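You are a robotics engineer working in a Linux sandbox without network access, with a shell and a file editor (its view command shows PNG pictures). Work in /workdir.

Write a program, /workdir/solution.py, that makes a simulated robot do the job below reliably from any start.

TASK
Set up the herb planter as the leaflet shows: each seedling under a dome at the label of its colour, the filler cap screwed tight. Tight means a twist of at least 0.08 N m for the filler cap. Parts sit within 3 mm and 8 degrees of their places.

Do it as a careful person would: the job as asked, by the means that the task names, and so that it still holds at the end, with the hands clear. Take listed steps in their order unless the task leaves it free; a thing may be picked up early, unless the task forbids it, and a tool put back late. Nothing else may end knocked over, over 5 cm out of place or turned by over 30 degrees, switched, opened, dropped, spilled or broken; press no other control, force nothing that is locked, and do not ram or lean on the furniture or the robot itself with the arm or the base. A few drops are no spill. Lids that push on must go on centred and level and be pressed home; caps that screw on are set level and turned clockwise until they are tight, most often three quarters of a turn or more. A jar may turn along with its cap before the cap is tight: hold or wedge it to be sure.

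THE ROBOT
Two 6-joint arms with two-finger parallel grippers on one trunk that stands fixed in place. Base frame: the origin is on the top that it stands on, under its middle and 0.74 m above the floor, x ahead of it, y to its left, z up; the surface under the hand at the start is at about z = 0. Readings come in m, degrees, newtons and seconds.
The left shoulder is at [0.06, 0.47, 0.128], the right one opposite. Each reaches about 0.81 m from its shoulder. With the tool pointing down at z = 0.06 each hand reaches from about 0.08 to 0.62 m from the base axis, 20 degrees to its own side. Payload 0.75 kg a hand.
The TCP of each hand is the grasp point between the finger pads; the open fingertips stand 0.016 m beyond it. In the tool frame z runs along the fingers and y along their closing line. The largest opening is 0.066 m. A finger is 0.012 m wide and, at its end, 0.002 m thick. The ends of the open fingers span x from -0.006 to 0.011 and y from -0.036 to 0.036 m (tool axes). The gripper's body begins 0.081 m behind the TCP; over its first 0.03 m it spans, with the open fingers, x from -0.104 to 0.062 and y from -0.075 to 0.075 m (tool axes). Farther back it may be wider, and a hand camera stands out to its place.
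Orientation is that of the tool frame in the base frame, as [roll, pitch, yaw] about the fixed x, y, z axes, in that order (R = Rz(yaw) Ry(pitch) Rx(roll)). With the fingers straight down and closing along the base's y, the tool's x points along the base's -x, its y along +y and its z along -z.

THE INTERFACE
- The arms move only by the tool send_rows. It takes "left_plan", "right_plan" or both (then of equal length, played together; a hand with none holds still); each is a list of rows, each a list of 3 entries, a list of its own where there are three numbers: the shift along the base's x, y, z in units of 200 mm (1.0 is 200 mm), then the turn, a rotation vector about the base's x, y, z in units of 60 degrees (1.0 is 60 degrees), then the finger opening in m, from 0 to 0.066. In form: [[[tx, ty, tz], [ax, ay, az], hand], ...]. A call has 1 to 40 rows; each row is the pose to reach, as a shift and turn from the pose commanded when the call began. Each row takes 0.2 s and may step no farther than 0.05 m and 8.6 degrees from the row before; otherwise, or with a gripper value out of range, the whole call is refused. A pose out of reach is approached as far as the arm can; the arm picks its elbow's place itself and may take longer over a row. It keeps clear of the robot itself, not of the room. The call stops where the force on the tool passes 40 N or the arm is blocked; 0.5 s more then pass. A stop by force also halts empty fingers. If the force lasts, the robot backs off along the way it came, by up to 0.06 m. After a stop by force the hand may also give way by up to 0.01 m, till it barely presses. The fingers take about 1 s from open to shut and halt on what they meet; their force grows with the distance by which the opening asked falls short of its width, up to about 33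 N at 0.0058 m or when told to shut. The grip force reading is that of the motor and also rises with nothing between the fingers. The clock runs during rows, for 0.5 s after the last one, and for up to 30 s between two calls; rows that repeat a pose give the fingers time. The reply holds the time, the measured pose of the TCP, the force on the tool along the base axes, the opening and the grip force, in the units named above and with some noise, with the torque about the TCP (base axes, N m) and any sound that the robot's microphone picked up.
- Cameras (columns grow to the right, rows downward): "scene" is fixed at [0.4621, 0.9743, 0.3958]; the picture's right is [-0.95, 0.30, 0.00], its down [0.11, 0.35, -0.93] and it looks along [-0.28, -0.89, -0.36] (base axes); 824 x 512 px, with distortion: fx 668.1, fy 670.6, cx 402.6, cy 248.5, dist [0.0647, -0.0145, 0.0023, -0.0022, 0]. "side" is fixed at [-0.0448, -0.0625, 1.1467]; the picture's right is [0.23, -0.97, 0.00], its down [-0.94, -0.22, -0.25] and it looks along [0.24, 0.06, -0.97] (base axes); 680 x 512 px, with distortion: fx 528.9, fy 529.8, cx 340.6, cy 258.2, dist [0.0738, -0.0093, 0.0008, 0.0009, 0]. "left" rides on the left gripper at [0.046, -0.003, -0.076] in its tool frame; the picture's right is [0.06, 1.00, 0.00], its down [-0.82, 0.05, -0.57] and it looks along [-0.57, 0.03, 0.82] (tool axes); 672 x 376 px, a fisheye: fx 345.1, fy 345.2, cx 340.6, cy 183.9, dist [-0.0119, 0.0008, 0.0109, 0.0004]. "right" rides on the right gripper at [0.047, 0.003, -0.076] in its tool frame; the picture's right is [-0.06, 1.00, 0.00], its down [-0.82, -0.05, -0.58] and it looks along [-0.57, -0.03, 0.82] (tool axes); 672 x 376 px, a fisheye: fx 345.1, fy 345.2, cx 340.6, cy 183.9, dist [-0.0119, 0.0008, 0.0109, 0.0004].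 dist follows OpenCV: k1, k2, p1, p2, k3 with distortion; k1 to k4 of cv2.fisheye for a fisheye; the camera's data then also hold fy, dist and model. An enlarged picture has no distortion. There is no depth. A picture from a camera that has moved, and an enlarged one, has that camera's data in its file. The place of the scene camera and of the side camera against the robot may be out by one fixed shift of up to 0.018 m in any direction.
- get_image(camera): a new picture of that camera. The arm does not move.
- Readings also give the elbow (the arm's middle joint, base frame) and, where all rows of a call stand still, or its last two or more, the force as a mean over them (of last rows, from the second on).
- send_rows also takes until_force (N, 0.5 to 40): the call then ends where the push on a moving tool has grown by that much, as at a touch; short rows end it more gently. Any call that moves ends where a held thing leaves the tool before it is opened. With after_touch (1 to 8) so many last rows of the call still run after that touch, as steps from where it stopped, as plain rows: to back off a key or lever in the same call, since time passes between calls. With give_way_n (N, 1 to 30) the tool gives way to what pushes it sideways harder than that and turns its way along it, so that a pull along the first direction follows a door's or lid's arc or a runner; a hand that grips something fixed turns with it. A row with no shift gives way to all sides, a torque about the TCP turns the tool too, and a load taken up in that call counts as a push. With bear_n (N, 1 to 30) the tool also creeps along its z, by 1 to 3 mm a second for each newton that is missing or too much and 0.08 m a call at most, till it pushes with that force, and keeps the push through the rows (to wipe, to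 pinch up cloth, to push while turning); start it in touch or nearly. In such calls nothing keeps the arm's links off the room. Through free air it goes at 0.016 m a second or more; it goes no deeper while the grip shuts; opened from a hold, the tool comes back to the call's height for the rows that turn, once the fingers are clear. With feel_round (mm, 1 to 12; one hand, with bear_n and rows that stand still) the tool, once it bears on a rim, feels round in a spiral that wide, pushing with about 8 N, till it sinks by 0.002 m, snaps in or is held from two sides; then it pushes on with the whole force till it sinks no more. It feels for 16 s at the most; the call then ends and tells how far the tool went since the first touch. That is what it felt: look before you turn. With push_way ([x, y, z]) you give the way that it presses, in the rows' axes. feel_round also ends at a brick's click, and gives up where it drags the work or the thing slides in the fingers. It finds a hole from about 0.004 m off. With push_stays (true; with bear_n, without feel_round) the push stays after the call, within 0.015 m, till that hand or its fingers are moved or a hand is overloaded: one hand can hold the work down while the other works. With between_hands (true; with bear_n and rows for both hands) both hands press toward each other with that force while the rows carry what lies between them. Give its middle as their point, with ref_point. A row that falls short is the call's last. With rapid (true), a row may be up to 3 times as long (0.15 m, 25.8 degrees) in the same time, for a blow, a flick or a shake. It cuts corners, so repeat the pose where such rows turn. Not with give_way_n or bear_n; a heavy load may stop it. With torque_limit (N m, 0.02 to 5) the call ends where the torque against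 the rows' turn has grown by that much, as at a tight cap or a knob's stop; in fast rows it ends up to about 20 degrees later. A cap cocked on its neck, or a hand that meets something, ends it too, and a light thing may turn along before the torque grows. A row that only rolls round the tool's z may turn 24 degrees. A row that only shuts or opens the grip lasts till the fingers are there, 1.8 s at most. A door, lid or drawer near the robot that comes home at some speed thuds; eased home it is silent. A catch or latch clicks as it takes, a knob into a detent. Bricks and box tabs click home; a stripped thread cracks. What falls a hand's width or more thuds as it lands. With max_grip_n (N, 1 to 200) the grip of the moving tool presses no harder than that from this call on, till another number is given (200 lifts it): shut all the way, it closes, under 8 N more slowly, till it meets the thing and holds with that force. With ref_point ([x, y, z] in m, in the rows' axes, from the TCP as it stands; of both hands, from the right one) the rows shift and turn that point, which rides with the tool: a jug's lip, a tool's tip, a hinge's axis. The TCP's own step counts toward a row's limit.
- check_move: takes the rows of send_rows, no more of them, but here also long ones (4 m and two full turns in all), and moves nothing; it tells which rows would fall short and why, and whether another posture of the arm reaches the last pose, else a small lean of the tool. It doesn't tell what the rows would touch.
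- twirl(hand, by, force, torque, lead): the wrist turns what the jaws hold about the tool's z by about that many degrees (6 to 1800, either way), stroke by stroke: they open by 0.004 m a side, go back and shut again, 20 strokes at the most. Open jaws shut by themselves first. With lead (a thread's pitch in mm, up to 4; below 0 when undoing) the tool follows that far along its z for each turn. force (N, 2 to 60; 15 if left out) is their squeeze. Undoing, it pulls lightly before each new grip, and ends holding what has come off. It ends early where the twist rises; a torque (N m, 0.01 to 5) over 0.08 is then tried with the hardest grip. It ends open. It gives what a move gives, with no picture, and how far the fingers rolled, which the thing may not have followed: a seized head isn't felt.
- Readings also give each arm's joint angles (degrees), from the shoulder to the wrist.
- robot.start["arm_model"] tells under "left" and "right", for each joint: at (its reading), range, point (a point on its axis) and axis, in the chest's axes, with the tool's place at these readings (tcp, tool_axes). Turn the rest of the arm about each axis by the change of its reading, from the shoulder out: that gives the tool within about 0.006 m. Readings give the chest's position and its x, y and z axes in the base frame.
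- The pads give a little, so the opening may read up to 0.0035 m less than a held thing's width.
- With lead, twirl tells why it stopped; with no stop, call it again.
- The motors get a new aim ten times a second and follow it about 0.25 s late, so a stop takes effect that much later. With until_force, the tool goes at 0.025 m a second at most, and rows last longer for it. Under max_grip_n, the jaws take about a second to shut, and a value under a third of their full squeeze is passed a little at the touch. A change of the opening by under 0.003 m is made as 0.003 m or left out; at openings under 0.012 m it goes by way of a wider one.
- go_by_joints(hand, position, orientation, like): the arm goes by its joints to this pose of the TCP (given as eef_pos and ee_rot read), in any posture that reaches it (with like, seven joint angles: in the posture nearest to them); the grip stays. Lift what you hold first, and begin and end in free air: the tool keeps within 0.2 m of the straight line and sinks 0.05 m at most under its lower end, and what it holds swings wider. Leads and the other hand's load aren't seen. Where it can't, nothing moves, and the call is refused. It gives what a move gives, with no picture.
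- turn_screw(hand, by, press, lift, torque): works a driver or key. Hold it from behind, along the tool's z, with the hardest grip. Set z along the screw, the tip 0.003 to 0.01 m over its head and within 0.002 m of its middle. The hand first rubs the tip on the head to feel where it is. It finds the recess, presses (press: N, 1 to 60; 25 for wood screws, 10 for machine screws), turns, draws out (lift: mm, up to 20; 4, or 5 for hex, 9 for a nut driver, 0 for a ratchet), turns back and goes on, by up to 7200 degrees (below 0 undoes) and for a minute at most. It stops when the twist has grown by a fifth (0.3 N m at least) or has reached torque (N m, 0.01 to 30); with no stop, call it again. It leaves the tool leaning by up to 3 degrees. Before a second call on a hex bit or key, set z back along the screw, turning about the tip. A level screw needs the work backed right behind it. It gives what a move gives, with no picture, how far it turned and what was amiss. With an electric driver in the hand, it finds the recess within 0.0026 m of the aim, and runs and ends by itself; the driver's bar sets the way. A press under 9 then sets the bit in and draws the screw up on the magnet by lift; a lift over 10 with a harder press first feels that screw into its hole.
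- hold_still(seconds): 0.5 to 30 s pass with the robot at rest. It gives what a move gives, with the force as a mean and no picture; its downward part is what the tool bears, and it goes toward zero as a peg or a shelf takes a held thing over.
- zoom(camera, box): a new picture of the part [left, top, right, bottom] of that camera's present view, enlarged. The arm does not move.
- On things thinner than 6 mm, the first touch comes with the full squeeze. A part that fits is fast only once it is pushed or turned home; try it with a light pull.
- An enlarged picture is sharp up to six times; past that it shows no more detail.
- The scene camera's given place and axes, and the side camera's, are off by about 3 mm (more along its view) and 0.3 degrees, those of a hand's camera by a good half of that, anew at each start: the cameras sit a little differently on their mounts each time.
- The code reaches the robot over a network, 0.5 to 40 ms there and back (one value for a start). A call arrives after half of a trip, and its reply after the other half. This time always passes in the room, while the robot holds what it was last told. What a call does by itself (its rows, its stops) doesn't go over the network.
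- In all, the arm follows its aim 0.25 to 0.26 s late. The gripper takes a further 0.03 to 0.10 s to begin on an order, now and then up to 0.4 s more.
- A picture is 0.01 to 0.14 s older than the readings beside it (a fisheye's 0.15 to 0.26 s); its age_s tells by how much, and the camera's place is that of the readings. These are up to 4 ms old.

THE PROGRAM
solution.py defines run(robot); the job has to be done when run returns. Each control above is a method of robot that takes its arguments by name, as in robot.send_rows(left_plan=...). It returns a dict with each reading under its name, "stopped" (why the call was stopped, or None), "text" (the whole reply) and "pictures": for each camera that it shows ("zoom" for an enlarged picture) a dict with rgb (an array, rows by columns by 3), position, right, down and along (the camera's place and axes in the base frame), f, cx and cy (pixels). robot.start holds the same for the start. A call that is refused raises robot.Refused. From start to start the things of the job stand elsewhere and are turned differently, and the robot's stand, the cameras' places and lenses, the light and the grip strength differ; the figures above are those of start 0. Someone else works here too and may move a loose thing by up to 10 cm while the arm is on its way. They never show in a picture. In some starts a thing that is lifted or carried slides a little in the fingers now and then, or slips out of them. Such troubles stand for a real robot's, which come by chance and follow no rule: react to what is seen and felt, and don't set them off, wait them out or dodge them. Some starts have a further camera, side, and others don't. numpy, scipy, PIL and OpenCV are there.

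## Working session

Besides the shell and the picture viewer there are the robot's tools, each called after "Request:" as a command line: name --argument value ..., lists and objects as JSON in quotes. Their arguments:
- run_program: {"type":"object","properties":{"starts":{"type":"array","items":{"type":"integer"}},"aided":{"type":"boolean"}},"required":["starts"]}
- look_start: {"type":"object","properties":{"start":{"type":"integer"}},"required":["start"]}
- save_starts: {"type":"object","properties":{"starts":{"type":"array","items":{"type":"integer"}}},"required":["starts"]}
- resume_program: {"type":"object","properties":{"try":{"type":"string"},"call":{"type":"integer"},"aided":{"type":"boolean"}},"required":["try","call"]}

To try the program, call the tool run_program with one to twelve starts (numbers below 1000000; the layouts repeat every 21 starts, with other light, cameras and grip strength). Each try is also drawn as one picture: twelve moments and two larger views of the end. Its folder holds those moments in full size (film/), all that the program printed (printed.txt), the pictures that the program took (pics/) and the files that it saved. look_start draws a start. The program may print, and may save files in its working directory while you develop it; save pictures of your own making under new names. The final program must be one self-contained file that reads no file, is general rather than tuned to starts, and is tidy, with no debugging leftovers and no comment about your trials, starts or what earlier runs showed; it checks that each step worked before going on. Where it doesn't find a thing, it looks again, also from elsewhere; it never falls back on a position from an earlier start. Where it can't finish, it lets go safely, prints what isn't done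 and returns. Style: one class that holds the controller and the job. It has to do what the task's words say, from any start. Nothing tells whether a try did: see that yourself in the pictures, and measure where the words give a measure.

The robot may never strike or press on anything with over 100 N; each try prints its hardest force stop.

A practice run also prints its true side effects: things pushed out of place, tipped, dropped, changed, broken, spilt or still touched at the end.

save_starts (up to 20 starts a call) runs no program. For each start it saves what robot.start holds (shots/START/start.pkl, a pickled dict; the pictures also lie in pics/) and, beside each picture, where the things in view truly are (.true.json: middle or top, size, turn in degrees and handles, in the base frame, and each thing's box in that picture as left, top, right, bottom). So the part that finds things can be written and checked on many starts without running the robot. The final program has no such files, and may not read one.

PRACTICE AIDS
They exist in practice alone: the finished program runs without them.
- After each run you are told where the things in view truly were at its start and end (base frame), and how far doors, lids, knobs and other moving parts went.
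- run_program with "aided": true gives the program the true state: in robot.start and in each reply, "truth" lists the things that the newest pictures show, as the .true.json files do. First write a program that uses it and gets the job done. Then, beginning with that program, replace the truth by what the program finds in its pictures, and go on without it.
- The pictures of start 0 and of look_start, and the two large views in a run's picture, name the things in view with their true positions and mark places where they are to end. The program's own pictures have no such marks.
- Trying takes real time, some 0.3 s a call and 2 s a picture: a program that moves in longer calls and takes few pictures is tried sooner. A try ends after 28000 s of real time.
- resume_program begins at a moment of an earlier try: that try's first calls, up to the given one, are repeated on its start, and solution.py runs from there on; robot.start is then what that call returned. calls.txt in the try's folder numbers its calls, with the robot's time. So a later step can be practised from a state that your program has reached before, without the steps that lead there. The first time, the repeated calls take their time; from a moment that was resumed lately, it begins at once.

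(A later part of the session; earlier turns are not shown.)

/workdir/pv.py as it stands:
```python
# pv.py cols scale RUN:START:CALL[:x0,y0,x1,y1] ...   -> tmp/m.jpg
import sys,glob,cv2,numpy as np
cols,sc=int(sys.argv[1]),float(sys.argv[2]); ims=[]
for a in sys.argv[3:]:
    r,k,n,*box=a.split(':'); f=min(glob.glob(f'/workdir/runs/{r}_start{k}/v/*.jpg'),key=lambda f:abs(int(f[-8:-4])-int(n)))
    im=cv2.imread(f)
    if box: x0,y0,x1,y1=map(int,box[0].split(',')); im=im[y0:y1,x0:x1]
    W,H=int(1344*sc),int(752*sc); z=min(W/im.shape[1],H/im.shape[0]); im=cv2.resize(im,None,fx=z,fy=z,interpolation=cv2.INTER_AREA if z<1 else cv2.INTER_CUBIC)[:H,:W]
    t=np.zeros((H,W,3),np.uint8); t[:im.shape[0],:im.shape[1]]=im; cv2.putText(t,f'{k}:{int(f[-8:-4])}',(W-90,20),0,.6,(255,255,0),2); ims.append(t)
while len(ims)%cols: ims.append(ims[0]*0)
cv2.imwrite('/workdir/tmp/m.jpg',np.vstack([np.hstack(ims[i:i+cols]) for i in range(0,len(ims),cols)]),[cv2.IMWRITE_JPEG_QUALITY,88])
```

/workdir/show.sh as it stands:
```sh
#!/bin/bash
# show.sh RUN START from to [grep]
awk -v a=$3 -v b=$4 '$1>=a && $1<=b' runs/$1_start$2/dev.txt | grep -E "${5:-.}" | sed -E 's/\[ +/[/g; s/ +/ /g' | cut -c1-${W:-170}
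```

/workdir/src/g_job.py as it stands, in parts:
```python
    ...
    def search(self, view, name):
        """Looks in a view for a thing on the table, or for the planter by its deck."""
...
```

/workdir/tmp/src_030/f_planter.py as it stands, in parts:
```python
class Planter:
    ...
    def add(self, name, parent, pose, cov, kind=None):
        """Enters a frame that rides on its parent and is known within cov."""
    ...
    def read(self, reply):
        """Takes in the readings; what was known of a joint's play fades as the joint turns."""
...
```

Request:
run_program --starts '[104,118,119,120,121,122,123,124,126,127,128,129]'

```text
start 104: the program ran to its end; ended at 1530 s after 587 calls; force stops 0; side effects: none; picture: runs/034_start104/film.png
truly, at the start (base frame, m): planter tank middle [0.28, 0.009, 0.035], turned -90.0 degrees; level float middle [0.2, -0.372, 0.045], turned 33.0 degrees; planter deck middle [0.442, 0.016, 0.021], turned -84.0 degrees; planting cup middle [0.118, 0.221, 0.024], turned 16.0 degrees; basil seedling middle [0.325, 0.262, 0.044], turned -88.0 degrees; seedling dome middle [0.352, -0.216, 0.035], turned 135.0 degrees; planting cup middle [0.285, 0.507, 0.024], turned -116.0 degrees; shiso seedling middle [0.074, 0.323, 0.04], turned 156.0 degrees; seedling dome middle [0.152, -0.267, 0.035], turned -124.0 degrees; planting cup middle [0.222, 0.327, 0.024], turned 23.0 degrees; chive seedling middle [0.322, 0.337, 0.044], turned -18.0 degrees; seedling dome middle [0.312, -0.43, 0.035], turned -117.0 degrees; lamp post middle [0.351, -0.324, 0.084], turned -73.0 degrees; lamp hood middle [0.451, 0.396, 0.015], turned -77.0 degrees; filler cap middle [0.504, -0.184, 0.008], turned -87.0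 degrees; post holder middle [0.351, -0.324, 0.014], turned -73.0 degrees
truly, at the end (base frame, m): planter tank middle [0.28, 0.009, 0.035], turned -90.0 degrees; level float middle [0.319, -0.114, 0.053], turned 67.0 degrees; planter deck middle [0.279, 0.008, 0.085], turned -90.0 degrees; planting cup middle [0.267, 0.008, 0.066], turned 62.0 degrees; basil seedling middle [0.269, 0.093, 0.086], turned -104.0 degrees; seedling dome middle [0.266, 0.093, 0.116], turned 1.0 degrees; planting cup middle [0.269, -0.077, 0.066], turned -42.0 degrees; shiso seedling middle [0.268, 0.007, 0.086], turned -99.0 degrees; seedling dome middle [0.268, 0.009, 0.116], turned 71.0 degrees; planting cup middle [0.267, 0.093, 0.066], turned 8.0 degrees; chive seedling middle [0.269, -0.077, 0.086], turned 103.0 degrees; seedling dome middle [0.269, -0.077, 0.116], turned -71.0 degrees; lamp post middle [0.321, 0.008, 0.159], turned 90.0 degrees; lamp hood middle [0.29, 0.008, 0.228], turned -90.0 degrees; filler cap middle [0.319, 0.135, 0.086], turned -122.0 degrees; seedling holder middle [0.322, 0.337, 0.012], turned -88.0 degrees
the deck does not go home
the cap is not where it was
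The planter is set up.
calls 587 real 1689

start 118: the program ran to its end; ended at 1496 s after 572 calls; force stops 0; side effects: none; picture: runs/034_start118/film.png
truly, at the start (base frame, m): planter tank middle [0.277, -0.091, 0.035], turned -93.0 degrees; level float middle [0.296, -0.46, 0.045], turned -129.0 degrees; planter deck middle [0.442, -0.09, 0.021], turned -91.0 degrees; planting cup middle [0.1, 0.27, 0.024], turned 133.0 degrees; basil seedling middle [0.161, 0.079, 0.04], turned -26.0 degrees; seedling dome middle [0.169, -0.337, 0.035], turned -101.0 degrees; planting cup middle [0.262, 0.186, 0.024], turned -74.0 degrees; shiso seedling middle [0.125, 0.168, 0.04], turned 165.0 degrees; seedling dome middle [0.267, -0.344, 0.035], turned 122.0 degrees; planting cup middle [0.391, 0.414, 0.024], turned 94.0 degrees; chive seedling middle [0.381, 0.217, 0.044], turned -16.0 degrees; seedling dome middle [0.195, -0.578, 0.035], turned 143.0 degrees; lamp post middle [0.415, -0.447, 0.084], turned -63.0 degrees; lamp hood middle [0.57, 0.249, 0.015], turned -2.0 degrees; filler cap middle [0.453, -0.359, 0.008], turned -141.0 degrees; seedling holder middle [0.381, 0.217, 0.012], turned -86.0 degrees
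truly, at the end (base frame, m): planter tank middle [0.277, -0.091, 0.035], turned -93.0 degrees; level float middle [0.31, -0.216, 0.053], turned -58.0 degrees; planter deck middle [0.277, -0.092, 0.085], turned -93.0 degrees; planting cup middle [0.266, -0.091, 0.066], turned -24.0 degrees; basil seedling middle [0.271, -0.006, 0.086], turned 105.0 degrees; seedling dome middle [0.266, -0.091, 0.116], turned -90.0 degrees; planting cup middle [0.261, -0.176, 0.066], turned -18.0 degrees; shiso seedling middle [0.265, -0.09, 0.086], turned 11.0 degrees; seedling dome middle [0.271, -0.005, 0.116], turned -62.0 degrees; planting cup middle [0.271, -0.005, 0.066], turned 44.0 degrees; chive seedling middle [0.262, -0.174, 0.086], turned 92.0 degrees; seedling dome middle [0.261, -0.175, 0.116], turned -130.0 degrees; lamp post middle [0.319, -0.094, 0.159], turned -93.0 degrees; lamp hood middle [0.288, -0.092, 0.228], turned -93.0 degrees; filler cap middle [0.325, 0.032, 0.086], turned -160.0 degrees; post holder middle [0.415, -0.447, 0.014], turned -63.0 degrees
the left arm was stopped: stopped in row 11 (left hand): the held thing left the tool; the commanded pose is now the measured one
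The planter is set up.
calls 572 real 1572

start 119: the program ran to its end; ended at 1280 s after 487 calls; force stops 0; side effects: none; picture: runs/034_start119/film.png
truly, at the start (base frame, m): planter tank middle [0.27, -0.086, 0.035], turned -90.0 degrees; level float middle [0.078, -0.311, 0.045], turned -124.0 degrees; planter deck middle [0.429, -0.093, 0.021], turned -87.0 degrees; planting cup middle [0.145, 0.079, 0.024], turned -175.0 degrees; basil seedling middle [0.317, 0.117, 0.04], turned 145.0 degrees; seedling dome middle [0.055, -0.157, 0.035], turned 145.0 degrees; planting cup middle [0.138, 0.197, 0.024], turned 130.0 degrees; shiso seedling middle [0.342, 0.334, 0.044], turned -49.0 degrees; seedling dome middle [0.273, -0.301, 0.035], turned 76.0 degrees; planting cup middle [0.194, 0.371, 0.024], turned 146.0 degrees; chive seedling middle [0.246, 0.216, 0.04], turned 173.0 degrees; seedling dome middle [0.283, -0.475, 0.035], turned 15.0 degrees; lamp post middle [0.456, -0.442, 0.084], turned -103.0 degrees; lamp hood middle [0.544, 0.302, 0.015], turned 36.0 degrees; filler cap middle [0.351, -0.286, 0.008], turned -41.0 degrees; seedling holder middle [0.35, 0.259, 0.012], turned -84.0 degrees
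truly, at the end (base frame, m): planter tank middle [0.27, -0.086, 0.035], turned -90.0 degrees; level float middle [0.309, -0.21, 0.053], turned -168.0 degrees; planter deck middle [0.27, -0.086, 0.085], turned -90.0 degrees; planting cup middle [0.258, -0.17, 0.066], turned 19.0 degrees; basil seedling middle [0.257, 0.0, 0.086], turned 131.0 degrees; seedling dome middle [0.259, -0.086, 0.116], turned 116.0 degrees; planting cup middle [0.258, -0.086, 0.066], turned -19.0 degrees; shiso seedling middle [0.258, -0.087, 0.086], turned 72.0 degrees; seedling dome middle [0.258, 0.001, 0.116], turned -118.0 degrees; planting cup middle [0.258, 0.001, 0.066], turned 43.0 degrees; chive seedling middle [0.257, -0.171, 0.086], turned -37.0 degrees; seedling dome middle [0.258, -0.17, 0.116], turned 76.0 degrees; lamp post middle [0.312, -0.086, 0.159], turned 90.0 degrees; lamp hood middle [0.28, -0.086, 0.228], turned -90.0 degrees; filler cap middle [0.311, 0.04, 0.086], turned -11.0 degrees; post holder middle [0.456, -0.442, 0.014], turned -103.0 degrees
The planter is set up.
calls 487 real 1275

start 120: the program ran to its end; ended at 825 s after 193 calls; force stops 0; side effects: none; picture: runs/034_start120/film.png
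truly, at the start (base frame, m): planter tank middle [0.265, 0.044, 0.035], turned 94.0 degrees; level float middle [0.207, -0.4, 0.045], turned 167.0 degrees; planter deck middle [0.449, -0.016, 0.021], turned -96.0 degrees; planting cup middle [0.267, 0.405, 0.024], turned -52.0 degrees; basil seedling middle [0.357, 0.272, 0.044], turned -90.0 degrees; seedling dome middle [0.151, -0.198, 0.035], turned -109.0 degrees; planting cup middle [0.375, 0.537, 0.024], turned 121.0 degrees; shiso seedling middle [0.358, 0.422, 0.044], turned -55.0 degrees; seedling dome middle [0.257, -0.31, 0.035], turned -80.0 degrees; planting cup middle [0.081, 0.301, 0.024], turned -155.0 degrees; chive seedling middle [0.262, 0.321, 0.04], turned 174.0 degrees; seedling dome middle [0.453, -0.366, 0.035], turned 1.0 degrees; lamp post middle [0.498, -0.253, 0.084], turned -89.0 degrees; lamp hood middle [0.463, 0.323, 0.015], turned -101.0 degrees; filler cap middle [0.326, -0.158, 0.008], turned 177.0 degrees; seedling holder middle [0.358, 0.347, 0.012], turned -90.0 degrees
truly, at the end (base frame, m): planter tank middle [0.265, 0.044, 0.035], turned 94.0 degrees; level float middle [0.207, -0.4, 0.045], turned 167.0 degrees; planter deck middle [0.449, -0.016, 0.021], turned -96.0 degrees; planting cup middle [0.267, 0.405, 0.024], turned -52.0 degrees; basil seedling middle [0.357, 0.272, 0.044], turned -90.0 degrees; seedling dome middle [0.151, -0.198, 0.035], turned -109.0 degrees; planting cup middle [0.375, 0.537, 0.024], turned 121.0 degrees; shiso seedling middle [0.358, 0.422, 0.044], turned -55.0 degrees; seedling dome middle [0.257, -0.31, 0.035], turned -80.0 degrees; planting cup middle [0.081, 0.301, 0.024], turned -155.0 degrees; chive seedling middle [0.262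, 0.321, 0.04], turned 174.0 degrees; seedling dome middle [0.453, -0.366, 0.035], turned 1.0 degrees; lamp post middle [0.498, -0.253, 0.084], turned -89.0 degrees; lamp hood middle [0.463, 0.323, 0.015], turned -101.0 degrees; filler cap middle [0.326, -0.158, 0.008], turned 177.0 degrees; seedling holder middle [0.358, 0.347, 0.012], turned -90.0 degrees
the sleeve cannot be found
Not done: float, deck, cap, cup 1, cup 2, cup 3, green, purple, yellow, dome 1, dome 2, dome 3, post, hood
calls 193 real 632

start 121: the program ran to its end; ended at 1381 s after 522 calls; force stops 0; side effects: none; picture: runs/034_start121/film.png
truly, at the start (base frame, m): planter tank middle [0.226, -0.092, 0.035], turned -99.0 degrees; level float middle [0.38, -0.319, 0.045], turned -91.0 degrees; planter deck middle [0.404, -0.066, 0.021], turned -91.0 degrees; planting cup middle [0.077, 0.139, 0.024], turned -36.0 degrees; basil seedling middle [0.363, 0.161, 0.044], turned -92.0 degrees; seedling dome middle [0.219, -0.303, 0.035], turned -90.0 degrees; planting cup middle [0.271, 0.159, 0.024], turned -7.0 degrees; shiso seedling middle [0.184, 0.286, 0.04], turned -133.0 degrees; seedling dome middle [0.299, -0.395, 0.035], turned -91.0 degrees; planting cup middle [0.208, 0.388, 0.024], turned -83.0 degrees; chive seedling middle [0.365, 0.236, 0.044], turned -22.0 degrees; seedling dome middle [0.217, -0.438, 0.035], turned 70.0 degrees; lamp post middle [0.416, -0.468, 0.084], turned -102.0 degrees; lamp hood middle [0.515, 0.259, 0.015], turned -90.0 degrees; filler cap middle [0.435, -0.343, 0.008], turned -133.0 degrees; seedling holder middle [0.365, 0.236, 0.012], turned -92.0 degrees
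truly, at the end (base frame, m): planter tank middle [0.226, -0.093, 0.035], turned -99.0 degrees; level float middle [0.246, -0.221, 0.053], turned -70.0 degrees; planter deck middle [0.226, -0.093, 0.085], turned -99.0 degrees; planting cup middle [0.213, -0.091, 0.066], turned 179.0 degrees; basil seedling middle [0.227, -0.008, 0.086], turned -115.0 degrees; seedling dome middle [0.214, -0.091, 0.116], turned -69.0 degrees; planting cup middle [0.201, -0.175, 0.066], turned -71.0 degrees; shiso seedling middle [0.213, -0.091, 0.086], turned 52.0 degrees; seedling dome middle [0.201, -0.174, 0.116], turned -40.0 degrees; planting cup middle [0.227, -0.007, 0.066], turned -121.0 degrees; chive seedling middle [0.201, -0.174, 0.086], turned -91.0 degrees; seedling dome middle [0.227, -0.007, 0.116], turned 121.0 degrees; lamp post middle [0.267, -0.099, 0.159], turned -99.0 degrees; lamp hood middle [0.236, -0.094, 0.227], turned -99.0 degrees; filler cap middle [0.286, 0.026, 0.086], turned 153.0 degrees; post holder middle [0.416, -0.468, 0.014], turned -102.0 degrees
the cap is not where it was
the tank is not where it was
The planter is set up.
calls 522 real 1404

start 122: the program ran to its end; ended at 1332 s after 500 calls; force stops 0; side effects: none; picture: runs/034_start122/film.png
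truly, at the start (base frame, m): planter tank middle [0.22, 0.012, 0.035], turned -104.0 degrees; level float middle [0.439, -0.321, 0.045], turned 82.0 degrees; planter deck middle [0.414, -0.058, 0.021], turned 95.0 degrees; planting cup middle [0.246, 0.225, 0.024], turned -74.0 degrees; basil seedling middle [0.36, 0.249, 0.044], turned -90.0 degrees; seedling dome middle [0.283, -0.231, 0.035], turned -91.0 degrees; planting cup middle [0.153, 0.23, 0.024], turned 154.0 degrees; shiso seedling middle [0.302, 0.476, 0.04], turned 12.0 degrees; seedling dome middle [0.215, -0.31, 0.035], turned -174.0 degrees; planting cup middle [0.209, 0.405, 0.024], turned 3.0 degrees; chive seedling middle [0.279, 0.319, 0.04], turned 136.0 degrees; seedling dome middle [0.281, -0.48, 0.035], turned 112.0 degrees; lamp post middle [0.376, -0.42, 0.084], turned -91.0 degrees; lamp hood middle [0.459, 0.379, 0.015], turned 89.0 degrees; filler cap middle [0.367, -0.266, 0.008], turned -57.0 degrees; seedling holder middle [0.36, 0.324, 0.012], turned -90.0 degrees
truly, at the end (base frame, m): planter tank middle [0.219, 0.009, 0.035], turned -105.0 degrees; level float middle [0.226, -0.12, 0.053], turned 124.0 degrees; planter deck middle [0.219, 0.009, 0.085], turned -105.0 degrees; planting cup middle [0.207, 0.012, 0.066], turned -75.0 degrees; basil seedling middle [0.23, 0.094, 0.086], turned -120.0 degrees; seedling dome middle [0.206, 0.013, 0.116], turned 165.0 degrees; planting cup middle [0.185, -0.071, 0.066], turned -58.0 degrees; shiso seedling middle [0.206, 0.011, 0.086], turned -60.0 degrees; seedling dome middle [0.23, 0.095, 0.116], turned 51.0 degrees; planting cup middle [0.229, 0.094, 0.066], turned -42.0 degrees; chive seedling middle [0.186, -0.073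, 0.086], turned -60.0 degrees; seedling dome middle [0.185, -0.07, 0.116], turned -173.0 degrees; lamp post middle [0.259, -0.002, 0.159], turned -105.0 degrees; lamp hood middle [0.229, 0.006, 0.227], turned -105.0 degrees; filler cap middle [0.29, 0.12, 0.086], turned -42.0 degrees; post holder middle [0.377, -0.42, 0.014], turned -91.0 degrees
the left arm was stopped: stopped in row 4 (left hand): the held thing left the tool; the commanded pose is now the measured one
The planter is set up.
calls 500 real 1413

start 123: the program ran to its end; ended at 1278 s after 499 calls; force stops 0; side effects: none; picture: runs/034_start123/film.png
truly, at the start (base frame, m): planter tank middle [0.23, -0.057, 0.035], turned 87.0 degrees; level float middle [0.366, -0.37, 0.045], turned 85.0 degrees; planter deck middle [0.429, -0.061, 0.021], turned -93.0 degrees; planting cup middle [0.07, 0.181, 0.024], turned 74.0 degrees; basil seedling middle [0.361, 0.17, 0.044], turned -90.0 degrees; seedling dome middle [0.067, -0.264, 0.035], turned -23.0 degrees; planting cup middle [0.205, 0.15, 0.024], turned -89.0 degrees; shiso seedling middle [0.27, 0.307, 0.04], turned -101.0 degrees; seedling dome middle [0.237, -0.428, 0.035], turned -16.0 degrees; planting cup middle [0.346, 0.423, 0.024], turned -145.0 degrees; chive seedling middle [0.361, 0.245, 0.044], turned -20.0 degrees; seedling dome middle [0.199, -0.601, 0.035], turned 67.0 degrees; lamp post middle [0.385, -0.469, 0.084], turned -67.0 degrees; lamp hood middle [0.459, 0.265, 0.015], turned -90.0 degrees; filler cap middle [0.18, -0.253, 0.008], turned -22.0 degrees; seedling holder middle [0.361, 0.245, 0.012], turned -90.0 degrees
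truly, at the end (base frame, m): planter tank middle [0.23, -0.057, 0.035], turned 87.0 degrees; level float middle [0.199, 0.07, 0.053], turned -98.0 degrees; planter deck middle [0.231, -0.057, 0.085], turned 87.0 degrees; planting cup middle [0.248, 0.026, 0.066], turned 101.0 degrees; basil seedling middle [0.24, -0.144, 0.086], turned 11.0 degrees; seedling dome middle [0.248, 0.026, 0.116], turned 109.0 degrees; planting cup middle [0.243, -0.058, 0.066], turned 117.0 degrees; shiso seedling middle [0.244, -0.058, 0.086], turned 15.0 degrees; seedling dome middle [0.239, -0.142, 0.116], turned 25.0 degrees; planting cup middle [0.239, -0.143, 0.066], turned -59.0 degrees; chive seedling middle [0.248, 0.026, 0.086], turned -53.0 degrees; seedling dome middle [0.244, -0.059, 0.116], turned 168.0 degrees; lamp post middle [0.189, -0.055, 0.159], turned 87.0 degrees; lamp hood middle [0.22, -0.057, 0.228], turned 87.0 degrees; filler cap middle [0.183, -0.181, 0.086], turned 170.0 degrees; post holder middle [0.385, -0.469, 0.014], turned -67.0 degrees
The planter is set up.
calls 499 real 1348

start 124: the program ran to its end; ended at 1556 s after 561 calls; force stops 0; side effects: none; picture: runs/034_start124/film.png
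truly, at the start (base frame, m): planter tank middle [0.231, -0.072, 0.035], turned -86.0 degrees; level float middle [0.275, -0.259, 0.045], turned -52.0 degrees; planter deck middle [0.423, -0.078, 0.021], turned -85.0 degrees; planting cup middle [0.169, 0.157, 0.024], turned 124.0 degrees; basil seedling middle [0.264, 0.141, 0.04], turned -91.0 degrees; seedling dome middle [0.079, -0.265, 0.035], turned 8.0 degrees; planting cup middle [0.308, 0.383, 0.024], turned 107.0 degrees; shiso seedling middle [0.36, 0.299, 0.044], turned -55.0 degrees; seedling dome middle [0.251, -0.33, 0.035], turned 10.0 degrees; planting cup middle [0.23, 0.254, 0.024], turned -137.0 degrees; chive seedling middle [0.36, 0.224, 0.044], turned -20.0 degrees; seedling dome middle [0.282, -0.438, 0.035], turned -135.0 degrees; lamp post middle [0.481, -0.451, 0.084], turned -123.0 degrees; lamp hood middle [0.523, 0.287, 0.015], turned -132.0 degrees; filler cap middle [0.48, -0.279, 0.008], turned 76.0 degrees; seedling holder middle [0.36, 0.224, 0.012], turned -90.0 degrees
truly, at the end (base frame, m): planter tank middle [0.231, -0.071, 0.035], turned -86.0 degrees; level float middle [0.28, -0.191, 0.053], turned -48.0 degrees; planter deck middle [0.231, -0.071, 0.085], turned -86.0 degrees; planting cup middle [0.225, -0.156, 0.066], turned -71.0 degrees; basil seedling middle [0.214, 0.012, 0.086], turned -102.0 degrees; seedling dome middle [0.225, -0.156, 0.116], turned -18.0 degrees; planting cup middle [0.213, 0.013, 0.066], turned 50.0 degrees; shiso seedling middle [0.219, -0.072, 0.086], turned 54.0 degrees; seedling dome middle [0.214, 0.012, 0.116], turned -77.0 degrees; planting cup middle [0.22, -0.071, 0.066], turned 46.0 degrees; chive seedling middle [0.225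, -0.157, 0.086], turned 148.0 degrees; seedling dome middle [0.22, -0.072, 0.116], turned -86.0 degrees; lamp post middle [0.273, -0.067, 0.159], turned -86.0 degrees; lamp hood middle [0.241, -0.07, 0.228], turned -86.0 degrees; filler cap middle [0.262, 0.058, 0.086], turned 125.0 degrees; post holder middle [0.481, -0.452, 0.014], turned -124.0 degrees
the cup 3 is not where it was
the dome 2 is not where it was
The planter is set up.
calls 561 real 1586

start 126: the program ran to its end; ended at 1340 s after 517 calls; force stops 0; side effects: none; picture: runs/034_start126/film.png
truly, at the start (base frame, m): planter tank middle [0.218, 0.074, 0.035], turned -94.0 degrees; level float middle [0.525, -0.233, 0.045], turned 39.0 degrees; planter deck middle [0.384, 0.065, 0.021], turned -91.0 degrees; planting cup middle [0.071, 0.277, 0.024], turned -131.0 degrees; basil seedling middle [0.31, 0.299, 0.044], turned -90.0 degrees; seedling dome middle [0.275, -0.158, 0.035], turned -106.0 degrees; planting cup middle [0.178, 0.311, 0.024], turned 155.0 degrees; shiso seedling middle [0.328, 0.536, 0.04], turned -144.0 degrees; seedling dome middle [0.171, -0.136, 0.035], turned -81.0 degrees; planting cup middle [0.217, 0.411, 0.024], turned 12.0 degrees; chive seedling middle [0.31, 0.45, 0.044], turned -136.0 degrees; seedling dome middle [0.051, -0.32, 0.035], turned -74.0 degrees; lamp post middle [0.289, -0.376, 0.084], turned -126.0 degrees; lamp hood middle [0.423, 0.374, 0.015], turned -91.0 degrees; filler cap middle [0.367, -0.197, 0.008], turned -136.0 degrees; post holder middle [0.289, -0.376, 0.014], turned -126.0 degrees
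truly, at the end (base frame, m): planter tank middle [0.219, 0.073, 0.035], turned -94.0 degrees; level float middle [0.249, -0.054, 0.053], turned -54.0 degrees; planter deck middle [0.219, 0.073, 0.085], turned -94.0 degrees; planting cup middle [0.201, -0.012, 0.066], turned -122.0 degrees; basil seedling middle [0.214, 0.157, 0.086], turned -124.0 degrees; seedling dome middle [0.201, -0.012, 0.116], turned -96.0 degrees; planting cup middle [0.214, 0.157, 0.066], turned 134.0 degrees; shiso seedling middle [0.209, 0.073, 0.086], turned 137.0 degrees; seedling dome middle [0.215, 0.157, 0.116], turned 94.0 degrees; planting cup middle [0.208, 0.074, 0.066], turned -7.0 degrees; chive seedling middle [0.202, -0.013, 0.086], turned 145.0 degrees; seedling dome middle [0.208, 0.074, 0.116], turned 72.0 degrees; lamp post middle [0.261, 0.069, 0.159], turned 86.0 degrees; lamp hood middle [0.23, 0.071, 0.228], turned -94.0 degrees; filler cap middle [0.27, 0.195, 0.086], turned -20.0 degrees; post holder middle [0.288, -0.377, 0.014], turned -126.0 degrees
The planter is set up.
calls 517 real 1336

start 127: the program ran to its end; ended at 1368 s after 546 calls; force stops 0; side effects: none; picture: runs/034_start127/film.png
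truly, at the start (base frame, m): planter tank middle [0.254, 0.05, 0.035], turned -86.0 degrees; level float middle [0.135, -0.069, 0.045], turned -35.0 degrees; planter deck middle [0.438, 0.067, 0.021], turned -85.0 degrees; planting cup middle [0.178, 0.299, 0.024], turned -86.0 degrees; basil seedling middle [0.368, 0.281, 0.044], turned -96.0 degrees; seedling dome middle [0.3, -0.162, 0.035], turned -3.0 degrees; planting cup middle [0.264, 0.344, 0.024], turned 24.0 degrees; shiso seedling middle [0.388, 0.513, 0.04], turned 109.0 degrees; seedling dome middle [0.227, -0.258, 0.035], turned -90.0 degrees; planting cup middle [0.306, 0.55, 0.024], turned -101.0 degrees; chive seedling middle [0.375, 0.356, 0.044], turned -26.0 degrees; seedling dome middle [0.238, -0.388, 0.035], turned 39.0 degrees; lamp post middle [0.464, -0.325, 0.084], turned -116.0 degrees; lamp hood middle [0.513, 0.475, 0.015], turned -86.0 degrees; filler cap middle [0.468, -0.24, 0.008], turned 89.0 degrees; post holder middle [0.464, -0.325, 0.014], turned -116.0 degrees
truly, at the end (base frame, m): planter tank middle [0.255, 0.049, 0.035], turned -86.0 degrees; level float middle [0.302, -0.071, 0.053], turned -46.0 degrees; planter deck middle [0.255, 0.049, 0.085], turned -86.0 degrees; planting cup middle [0.243, 0.049, 0.066], turned -52.0 degrees; basil seedling middle [0.238, 0.131, 0.086], turned -138.0 degrees; seedling dome middle [0.249, -0.036, 0.116], turned 16.0 degrees; planting cup middle [0.249, -0.036, 0.066], turned -168.0 degrees; shiso seedling middle [0.244, 0.047, 0.086], turned 38.0 degrees; seedling dome middle [0.238, 0.133, 0.116], turned 139.0 degrees; planting cup middle [0.237, 0.133, 0.066], turned 172.0 degrees; chive seedling middle [0.249, -0.035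, 0.086], turned 143.0 degrees; seedling dome middle [0.243, 0.049, 0.116], turned -77.0 degrees; lamp post middle [0.297, 0.053, 0.159], turned -86.0 degrees; lamp hood middle [0.265, 0.051, 0.227], turned -86.0 degrees; filler cap middle [0.287, 0.178, 0.086], turned -12.0 degrees; seedling holder middle [0.375, 0.356, 0.012], turned -96.0 degrees
the post does not go home
The planter is set up.
calls 546 real 1404

start 128: the program ran to its end; ended at 1332 s after 515 calls; force stops 0; side effects: none; picture: runs/034_start128/film.png
truly, at the start (base frame, m): planter tank middle [0.185, 0.01, 0.035], turned -90.0 degrees; level float middle [0.503, -0.29, 0.045], turned 100.0 degrees; planter deck middle [0.424, -0.035, 0.021], turned -80.0 degrees; planting cup middle [0.27, 0.453, 0.024], turned -95.0 degrees; basil seedling middle [0.366, 0.168, 0.04], turned -104.0 degrees; seedling dome middle [0.248, -0.188, 0.035], turned -87.0 degrees; planting cup middle [0.079, 0.306, 0.024], turned 133.0 degrees; shiso seedling middle [0.372, 0.392, 0.044], turned -50.0 degrees; seedling dome middle [0.211, -0.274, 0.035], turned -5.0 degrees; planting cup middle [0.17, 0.292, 0.024], turned -84.0 degrees; chive seedling middle [0.378, 0.317, 0.044], turned -15.0 degrees; seedling dome middle [0.147, -0.355, 0.035], turned 49.0 degrees; lamp post middle [0.33, -0.413, 0.084], turned -123.0 degrees; lamp hood middle [0.518, 0.417, 0.015], turned -88.0 degrees; filler cap middle [0.35, -0.25, 0.008], turned -124.0 degrees; post holder middle [0.33, -0.413, 0.014], turned -123.0 degrees
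truly, at the end (base frame, m): planter tank middle [0.185, 0.01, 0.035], turned -90.0 degrees; level float middle [0.224, -0.114, 0.053], turned 129.0 degrees; planter deck middle [0.185, 0.01, 0.085], turned -90.0 degrees; planting cup middle [0.172, -0.076, 0.066], turned -43.0 degrees; basil seedling middle [0.173, 0.094, 0.086], turned -135.0 degrees; seedling dome middle [0.173, 0.01, 0.116], turned -76.0 degrees; planting cup middle [0.173, 0.01, 0.066], turned -123.0 degrees; shiso seedling middle [0.172, 0.01, 0.086], turned -111.0 degrees; seedling dome middle [0.174, 0.096, 0.116], turned 175.0 degrees; planting cup middle [0.174, 0.095, 0.066], turned -100.0 degrees; chive seedling middle [0.172, -0.076, 0.086], turned 74.0 degrees; seedling dome middle [0.171, -0.076, 0.116], turned 64.0 degrees; lamp post middle [0.227, 0.009, 0.159], turned 90.0 degrees; lamp hood middle [0.195, 0.01, 0.227], turned -90.0 degrees; filler cap middle [0.226, 0.135, 0.086], turned -108.0 degrees; post holder middle [0.329, -0.413, 0.014], turned -123.0 degrees
the cup 2 is not where it was
The planter is set up.
calls 515 real 1333

start 129: the program ran to its end; ended at 1274 s after 494 calls; force stops 0; side effects: none; picture: runs/034_start129/film.png
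truly, at the start (base frame, m): planter tank middle [0.284, -0.068, 0.035], turned -93.0 degrees; level float middle [0.435, -0.293, 0.045], turned 37.0 degrees; planter deck middle [0.45, -0.05, 0.021], turned -92.0 degrees; planting cup middle [0.089, 0.112, 0.024], turned 129.0 degrees; basil seedling middle [0.174, 0.103, 0.04], turned 98.0 degrees; seedling dome middle [0.114, -0.246, 0.035], turned 17.0 degrees; planting cup middle [0.223, 0.18, 0.024], turned -98.0 degrees; shiso seedling middle [0.339, 0.363, 0.044], turned -50.0 degrees; seedling dome middle [0.248, -0.347, 0.035], turned 170.0 degrees; planting cup middle [0.214, 0.391, 0.024], turned 125.0 degrees; chive seedling middle [0.346, 0.288, 0.044], turned -15.0 degrees; seedling dome middle [0.22, -0.463, 0.035], turned 149.0 degrees; lamp post middle [0.449, -0.389, 0.084], turned -74.0 degrees; lamp hood middle [0.561, 0.314, 0.015], turned 2.0 degrees; filler cap middle [0.352, -0.32, 0.008], turned 59.0 degrees; seedling holder middle [0.346, 0.288, 0.012], turned -85.0 degrees
truly, at the end (base frame, m): planter tank middle [0.284, -0.068, 0.035], turned -93.0 degrees; level float middle [0.316, -0.195, 0.053], turned 20.0 degrees; planter deck middle [0.284, -0.068, 0.085], turned -93.0 degrees; planting cup middle [0.267, -0.152, 0.066], turned -114.0 degrees; basil seedling middle [0.277, 0.018, 0.086], turned 109.0 degrees; seedling dome middle [0.267, -0.152, 0.116], turned -1.0 degrees; planting cup middle [0.272, -0.068, 0.066], turned 94.0 degrees; shiso seedling middle [0.273, -0.068, 0.086], turned 114.0 degrees; seedling dome middle [0.278, 0.018, 0.116], turned 62.0 degrees; planting cup middle [0.277, 0.017, 0.066], turned 92.0 degrees; chive seedling middle [0.268, -0.153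, 0.086], turned 102.0 degrees; seedling dome middle [0.273, -0.067, 0.116], turned -153.0 degrees; lamp post middle [0.326, -0.07, 0.159], turned 87.0 degrees; lamp hood middle [0.295, -0.069, 0.228], turned -93.0 degrees; filler cap middle [0.332, 0.055, 0.086], turned 101.0 degrees; seedling holder middle [0.346, 0.289, 0.012], turned -85.0 degrees
The planter is set up.
calls 494 real 1260
```

```bash
cd /workdir; W=150 ./show.sh 034 120 30 75 'tank|sleeve|TROUBLE|MISSING|look|FOUND' | head -70
```

```text
 30 108 148 look right tcp [364.59 -141.40 241.54]
 30 108 150 tank False sh 0.19 len 47 shown 0.50 chi 0.9 d [0.07 0.03 -0.57] [-0.02 -0.25 0.08] 
 32 113 155 look right tcp [269.40 -65.58 248.28]
 32 113 156 tank False sh 0.60 len 100 shown 0.55 chi 1.2 d [-0.19 0.06 -0.65] [-0.05 -0.07 0.22] 
 34 120 162 look right tcp [311.11 -363.43 265.68]
 34 120 162 tank True sh 0.69 len 16 shown 0.18 chi 0.7 d [0.95 1.15 0.40] [-0.01 0.04 0.03] 
 34 120 163 FOUND stand [497.03 -256.77 0.00] 
 34 120 163 FOUND cap [324.66 -159.80 -0.01] 
 34 120 163 FOUND dome 1 [451.25 -369.53 -0.00] 
 36 127 170 look right tcp [170.73 -303.54 265.59]
 36 127 170 tank True sh 0.75 len 42 shown 0.44 chi 0.6 d [0.72 -0.13 1.23] [-0.04 -0.01 0.12] 
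 36 127 171 FOUND float [204.10 -401.26 -0.01] 
 36 127 171 FOUND dome 2 [254.16 -311.58 -0.00] 
 38 132 176 look right tcp [31.02 -262.40 267.27]
 38 132 177 FOUND dome 3 [148.49 -198.17 -0.00] 
 41 143 184 look right tcp [450.81 -403.28 266.80]
 43 149 190 look right tcp [290.26 -563.26 266.06]
 44 153 192 = tank table [266.54 7.16 0.02] yaw 93.2 
 44 153 192 MISSING ['sleeve', 'post']
 46 160 198 look left tcp [182.28 132.29 244.64]
 46 160 200 tank False sh 0.11 len 94 shown 0.68 chi 0.7 d [-0.03 -0.35 -0.60] [-0.10 0.01 -0.01] 
 49 175 210 look right tcp [276.24 -118.36 245.34]
 49 175 211 tank False sh 0.07 len 35 shown 0.48 chi 0.8 d [0.13 0.29 -0.22] [-0.08 0.08 0.10] 
 49 175 212 sleeve [np.float32(-0.035133366), np.float32(0.029843424)]
 52 189 221 look left tcp [268.47 180.76 234.71]
 52 189 221 tank True sh 0.84 len 79 shown 0.48 chi 3.7 d [1.52 0.04 0.25] [0.01 -0.11 0.11] 
 55 202 231 look right tcp [287.30 -141.46 245.57]
 55 202 232 tank True sh 0.82 len 92 shown 0.54 chi 3.8 d [1.21 0.22 -0.26] [-0.08 -0.09 0.20] 
 55 202 232 sleeve [np.float32(-0.14871709), np.float32(0.06435522)]
 58 215 241 look left tcp [214.16 167.81 244.71]
 58 215 242 tank False sh 0.46 len 111 shown 0.95 chi 1.0 d [0.41 -0.01 0.34] [-0.09 -0.12 -0.11] 
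 61 228 249 look right tcp [327.48 -184.45 235.46]
 61 228 250 tank False sh 0.59 len 45 shown 0.35 chi 2.0 d [-1.08 -0.05 -0.04] [0.06 -0.03 -0.01] 
 61 228 252 sleeve [np.float32(-0.13178024), np.float32(0.070374176)]
 64 240 261 look left tcp [187.41 152.46 244.08]
 64 240 261 tank True sh 0.72 len 93 shown 0.64 chi 0.6 d [0.55 -0.01 -0.15] [-0.04 0.01 -0.04] 
 67 256 271 look right tcp [277.62 -98.02 246.53]
 67 256 272 tank False sh 0.11 len 53 shown 0.43 chi 0.1 d [-0.01 0.03 -0.00] [-0.01 -0.02 -0.05] 
 67 256 273 sleeve [np.float32(-0.09559055), np.float32(0.015536408)]
 70 270 283 look left tcp [280.39 167.07 236.20]
 70 270 283 tank False sh 0.43 len 67 shown 0.50 chi 0.0 d [0.14 -0.01 -0.06] [-0.00 -0.03 -0.01] 
 73 284 293 look right tcp [278.13 -124.53 245.28]
 73 284 293 tank False sh 0.09 len 55 shown 0.52 chi 0.3 d [-0.00 -0.01 -0.28] [0.03 -0.11 0.11] 
 73 284 294 sleeve [np.float32(-0.15487), np.float32(0.05510607)]
```

```bash
cd /workdir && W=150 ./show.sh 034 120 0 30 'tank|deck|FOUND' | head -60
```

```text
 5 18 13 deck True sh 0.87 len 128 shown 0.69 chi 0.2 d [-0.02 0.00 -0.21] [0.43 -0.31 -0.00] 
 5 18 13 FOUND deck [449.76 -8.18 -0.00] 
 5 18 13 tank True sh 0.67 len 125 shown 0.68 chi 0.9 d [0.37 2.01 0.68] [0.13 0.32 -0.00] 
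 5 18 13 FOUND tank [267.89 8.75 0.01] 
 7 24 19 tank False sh 0.29 len 85 shown 0.64 chi 3.1 d [3.42 -1.76 -1.20] [-0.28 0.09 -0.06] 
 9 30 26 deck True sh 0.90 len 201 shown 0.72 chi 0.6 d [0.74 -5.02 -4.64] [-1.05 1.03 -0.76] 
 9 30 26 tank False sh 0.17 len 64 shown 0.56 chi 0.2 d [0.06 -0.28 0.16] [0.00 0.03 0.01] 
 11 35 32 deck True sh 0.86 len 251 shown 0.77 chi 0.7 d [-0.78 -0.55 -0.02] [0.11 0.12 0.03] 
 11 35 32 tank False sh 0.52 len 100 shown 0.53 chi 0.7 d [-0.01 -0.38 -0.06] [0.06 -0.04 0.06] 
 13 42 37 tank True sh 1.00 len 27 shown 0.21 chi 2.6 d [-2.85 -0.51 2.78] [-0.13 0.15 0.05] 
 13 42 39 FOUND hood [495.53 318.95 -0.01] 
 13 42 42 FOUND tray [361.65 348.03 -0.01] 
 13 42 45 FOUND green [361.14 272.58 2.70] 
 13 42 46 FOUND purple [362.36 423.18 2.28] 
 13 42 48 FOUND cup 1 [379.04 539.13 -0.01] 
 15 52 63 tank True sh 0.91 len 53 shown 0.45 chi 5.0 d [2.98 -0.97 -2.95] [-0.01 -0.19 0.07] 
 15 52 67 FOUND yellow [261.50 319.08 0.73] 
 15 52 68 FOUND cup 2 [267.45 403.39 -0.00] 
 17 59 83 FOUND cup 3 [80.36 300.97 -0.01] 
 26 97 136 deck True sh 0.82 len 193 shown 0.78 chi 0.7 d [-1.92 -7.27 -8.12] [-1.51 -0.65 1.75] 
 26 97 136 tank False sh 0.14 len 102 shown 0.68 chi 0.2 d [-0.03 0.08 0.40] [0.10 0.19 0.06] 
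 28 101 142 deck True sh 0.80 len 11 shown 0.04 chi 0.1 d [-0.97 -0.55 -0.55] [-0.10 0.06 0.07] 
 28 101 142 tank False sh 0.32 len 66 shown 0.61 chi 6.2 d [3.22 0.10 0.95] [-0.14 -0.51 -0.01] 
 30 108 150 deck True sh 0.81 len 214 shown 0.75 chi 0.9 d [-1.18 -1.49 -1.11] [-0.21 0.01 0.34] 
 30 108 150 tank False sh 0.19 len 47 shown 0.50 chi 0.9 d [0.07 0.03 -0.57] [-0.02 -0.25 0.08] 
```

```bash
cd /workdir && python3 pv.py 2 0.7 034:120:5 034:120:7 034:120:26 034:120:32 034:120:52 034:120:55
```

```text
(no output)
```

View /workdir/tmp/m.jpg

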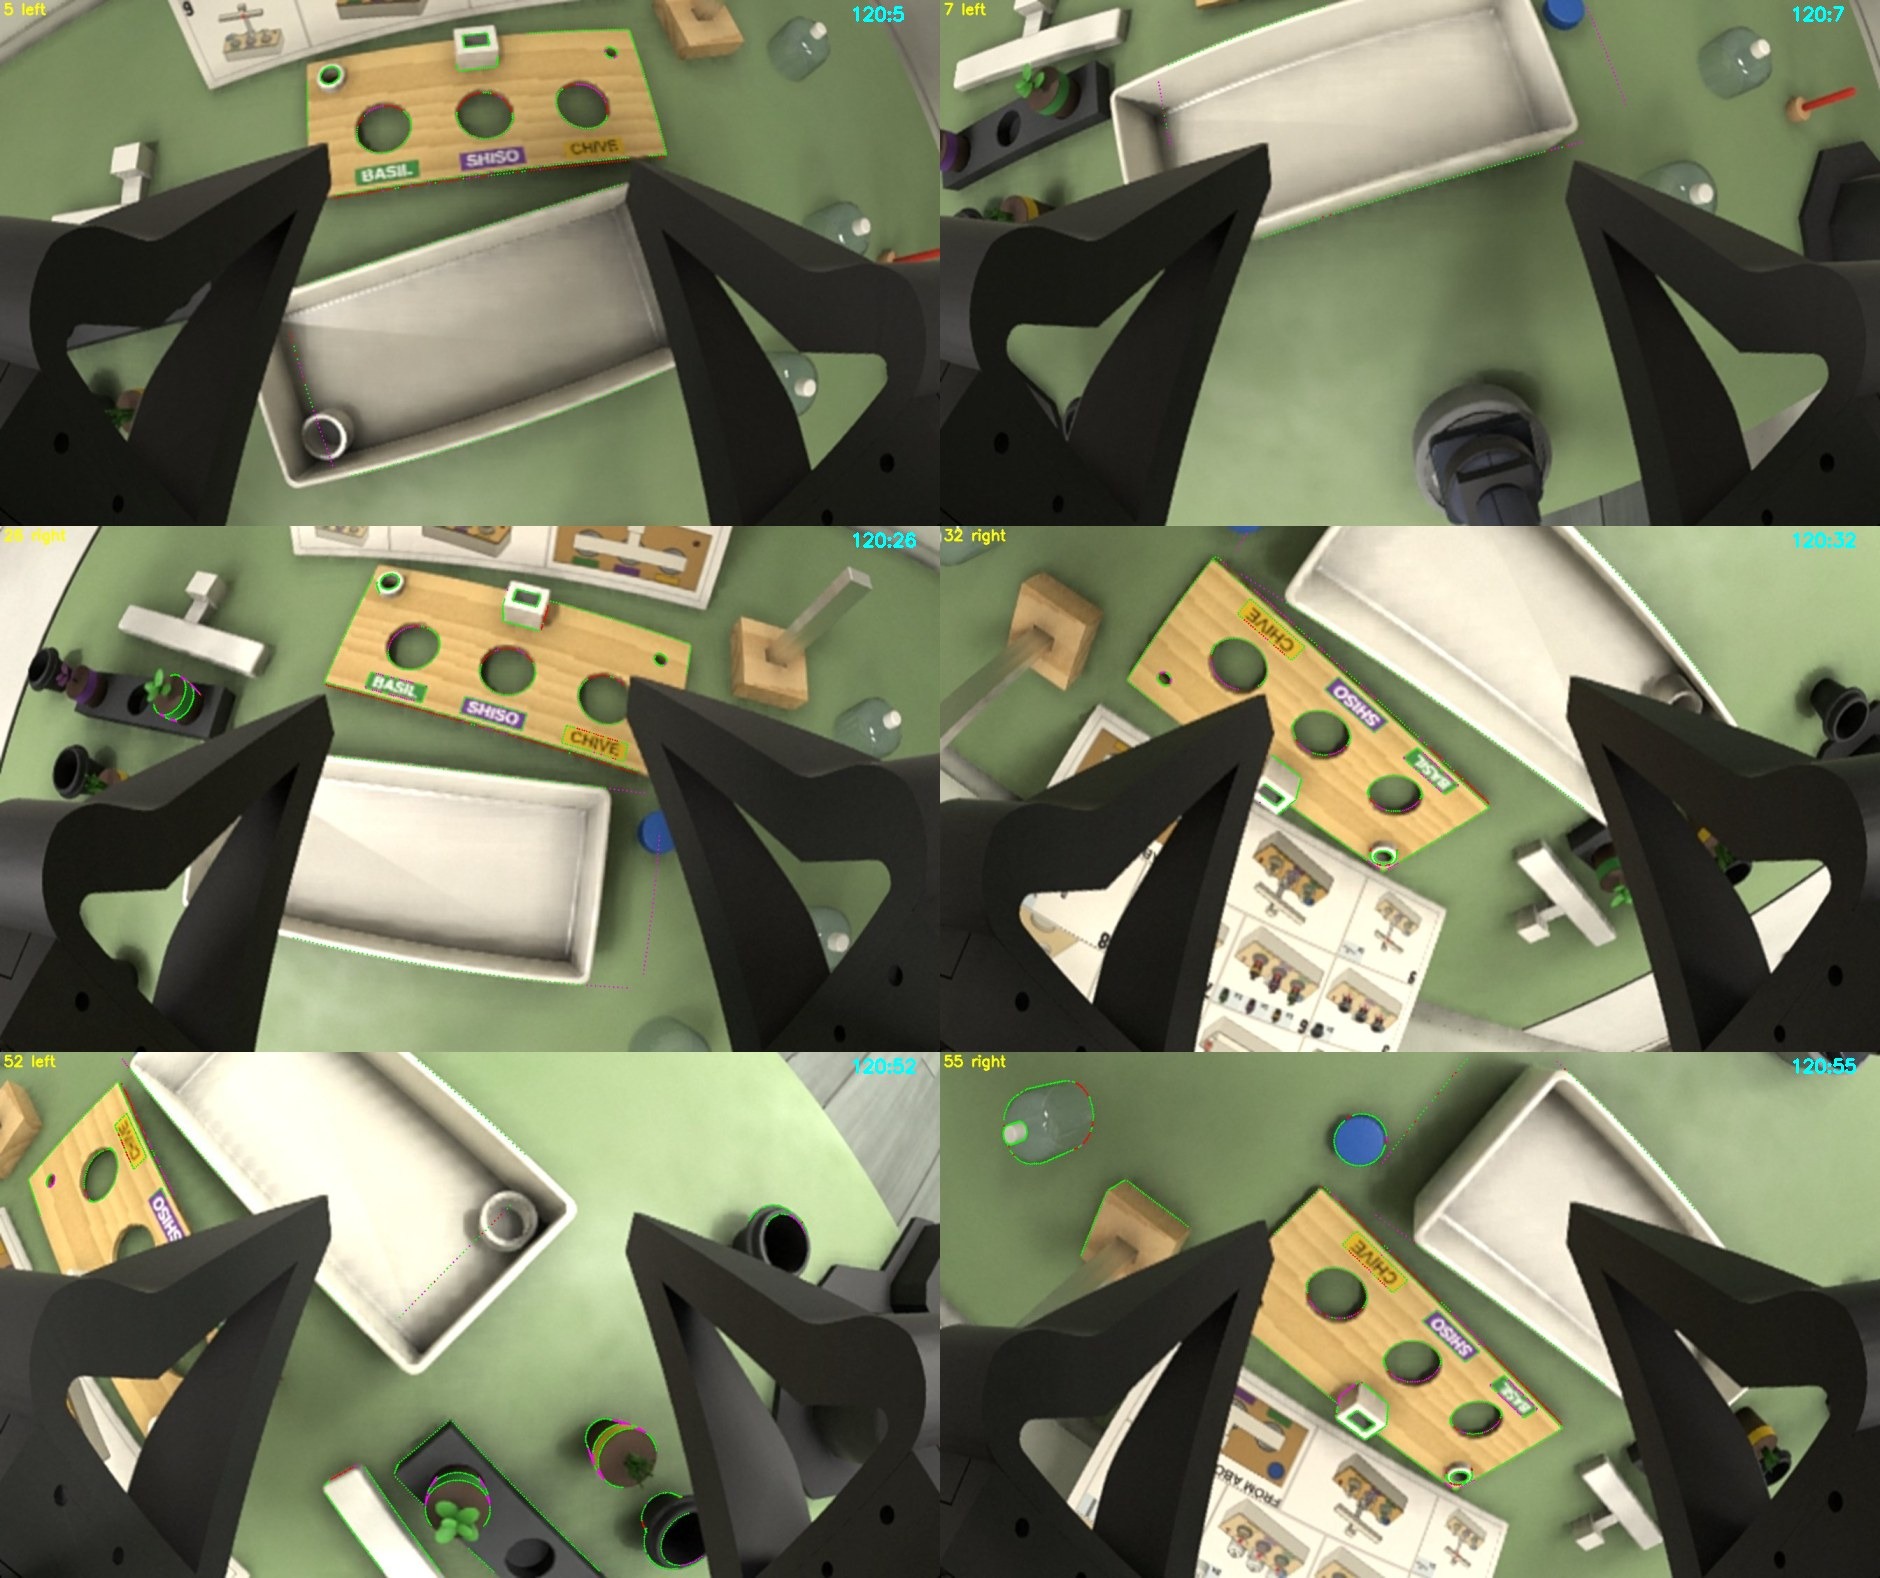

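```bash
cd /workdir && cat > exp/credit.py <<'EOF'
import glob,re,collections,sys
import numpy as np
files=sorted(glob.glob('runs/01[3-9]_*/dev.txt')+glob.glob('runs/02[0-2]_*/dev.txt')+glob.glob('runs/03[04]_*/dev.txt'))
first=collections.defaultdict(list)
pat=re.compile(r'^ *(\d+) +\d+ +\d+ +([a-z]+(?: \d)?) +(True|False) sh ([\d.]+) len +(\d+) shown ([\d.]+) chi +([-\d.]+)')
trig=[]
for f in files:
    lines=open(f).read().split('\n')
    if not any('FOUND deck' in l for l in lines[:20]): continue
    last={}; score=collections.defaultdict(float); handled=set(); fired=set()
    for i,l in enumerate(lines):
        m=pat.match(l)
        if m:
            n,name,ok,sh,ln,shown=int(m[1]),m[2],m[3]=='True',float(m[4]),int(m[5]),float(m[6])
            last[name]=(sh,ln,shown)
            if name in handled or name in('sleeve','post'): continue
            if ok: score[name]=max(0,score[name]-shown*(sh>.7))
            elif sh<.45: score[name]+=shown
            if score[name]>1 and name not in fired:
                fired.add(name); e=re.search(r'err \[(.*?)\]',l)
                later=[x.split()[0] for x in lines[i:] if 'TROUBLE the %s is not'%name in x or 'FOUND '+name in x or 'FOUND fallen '+name in x][:1]
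                trig.append((f[5:17],n,name,sh,shown,e and round(np.linalg.norm([float(x) for x in e[1].split()])),later))
        m=re.search(r'FOUND (?:fallen )?([a-z]+(?: \d)?)',l)
        if m:
            score[m[1]]=0; fired.discard(m[1])
            if m[1] in last and int(l.split()[0])<60: first[m[1].split()[0]].append(last[m[1]])
        m=re.search(r'PLAN ([a-z]+(?: \d)?)',l)
        if m: handled.add(m[1])
        if 'DONE deck' in l: handled.add('tank')
for k,v in first.items():
    v=np.array(v); print(k,len(v),'share pct',np.percentile(v[:,0],[0,2,5,10,25,50]).round(2))
print(len(files),len(trig))
for t in trig: print(*t)
EOF
python3 exp/credit.py
```

```text
deck 72 share pct [0.82 0.84 0.84 0.85 0.86 0.9 ]
tank 72 share pct [0.67 0.97 0.98 0.99 1.   1.  ]
tray 72 share pct [0.72 0.74 0.78 0.81 0.83 0.84]
green 72 share pct [0.62 0.63 0.65 0.67 0.68 0.7 ]
purple 69 share pct [0.54 0.64 0.65 0.67 0.71 0.74]
yellow 71 share pct [0.6  0.66 0.7  0.7  0.72 0.76]
cup 200 share pct [0.75 0.77 0.79 0.83 0.89 0.94]
float 72 share pct [0.87 0.88 0.91 0.94 0.96 0.97]
hood 69 share pct [0.85 0.86 0.9  0.93 0.95 0.97]
stand 72 share pct [0.79 0.79 0.83 0.85 0.86 0.89]
cap 69 share pct [0.87 0.9  0.94 0.95 0.96 0.97]
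dome 216 share pct [0.7  0.77 0.83 0.89 0.94 0.96]
87 10
015_start45/ 174 cup 1 0.11 0.19 3 ['194']
015_start53/ 184 yellow 0.24 0.66 4 []
015_start53/ 184 tray 0.0 0.47 4 []
015_start53/ 184 cup 1 0.0 0.34 4 []
015_start53/ 228 hood 0.11 0.74 20 []
016_start75/ 179 cup 3 0.08 0.81 13 []
017_start88/ 250 dome 3 0.22 0.62 107 ['266']
017_start88/ 286 green 0.4 1.0 2 []
030_start117 200 dome 2 0.2 0.29 None ['336']
034_start120 9 tank 0.17 0.56 None []
```

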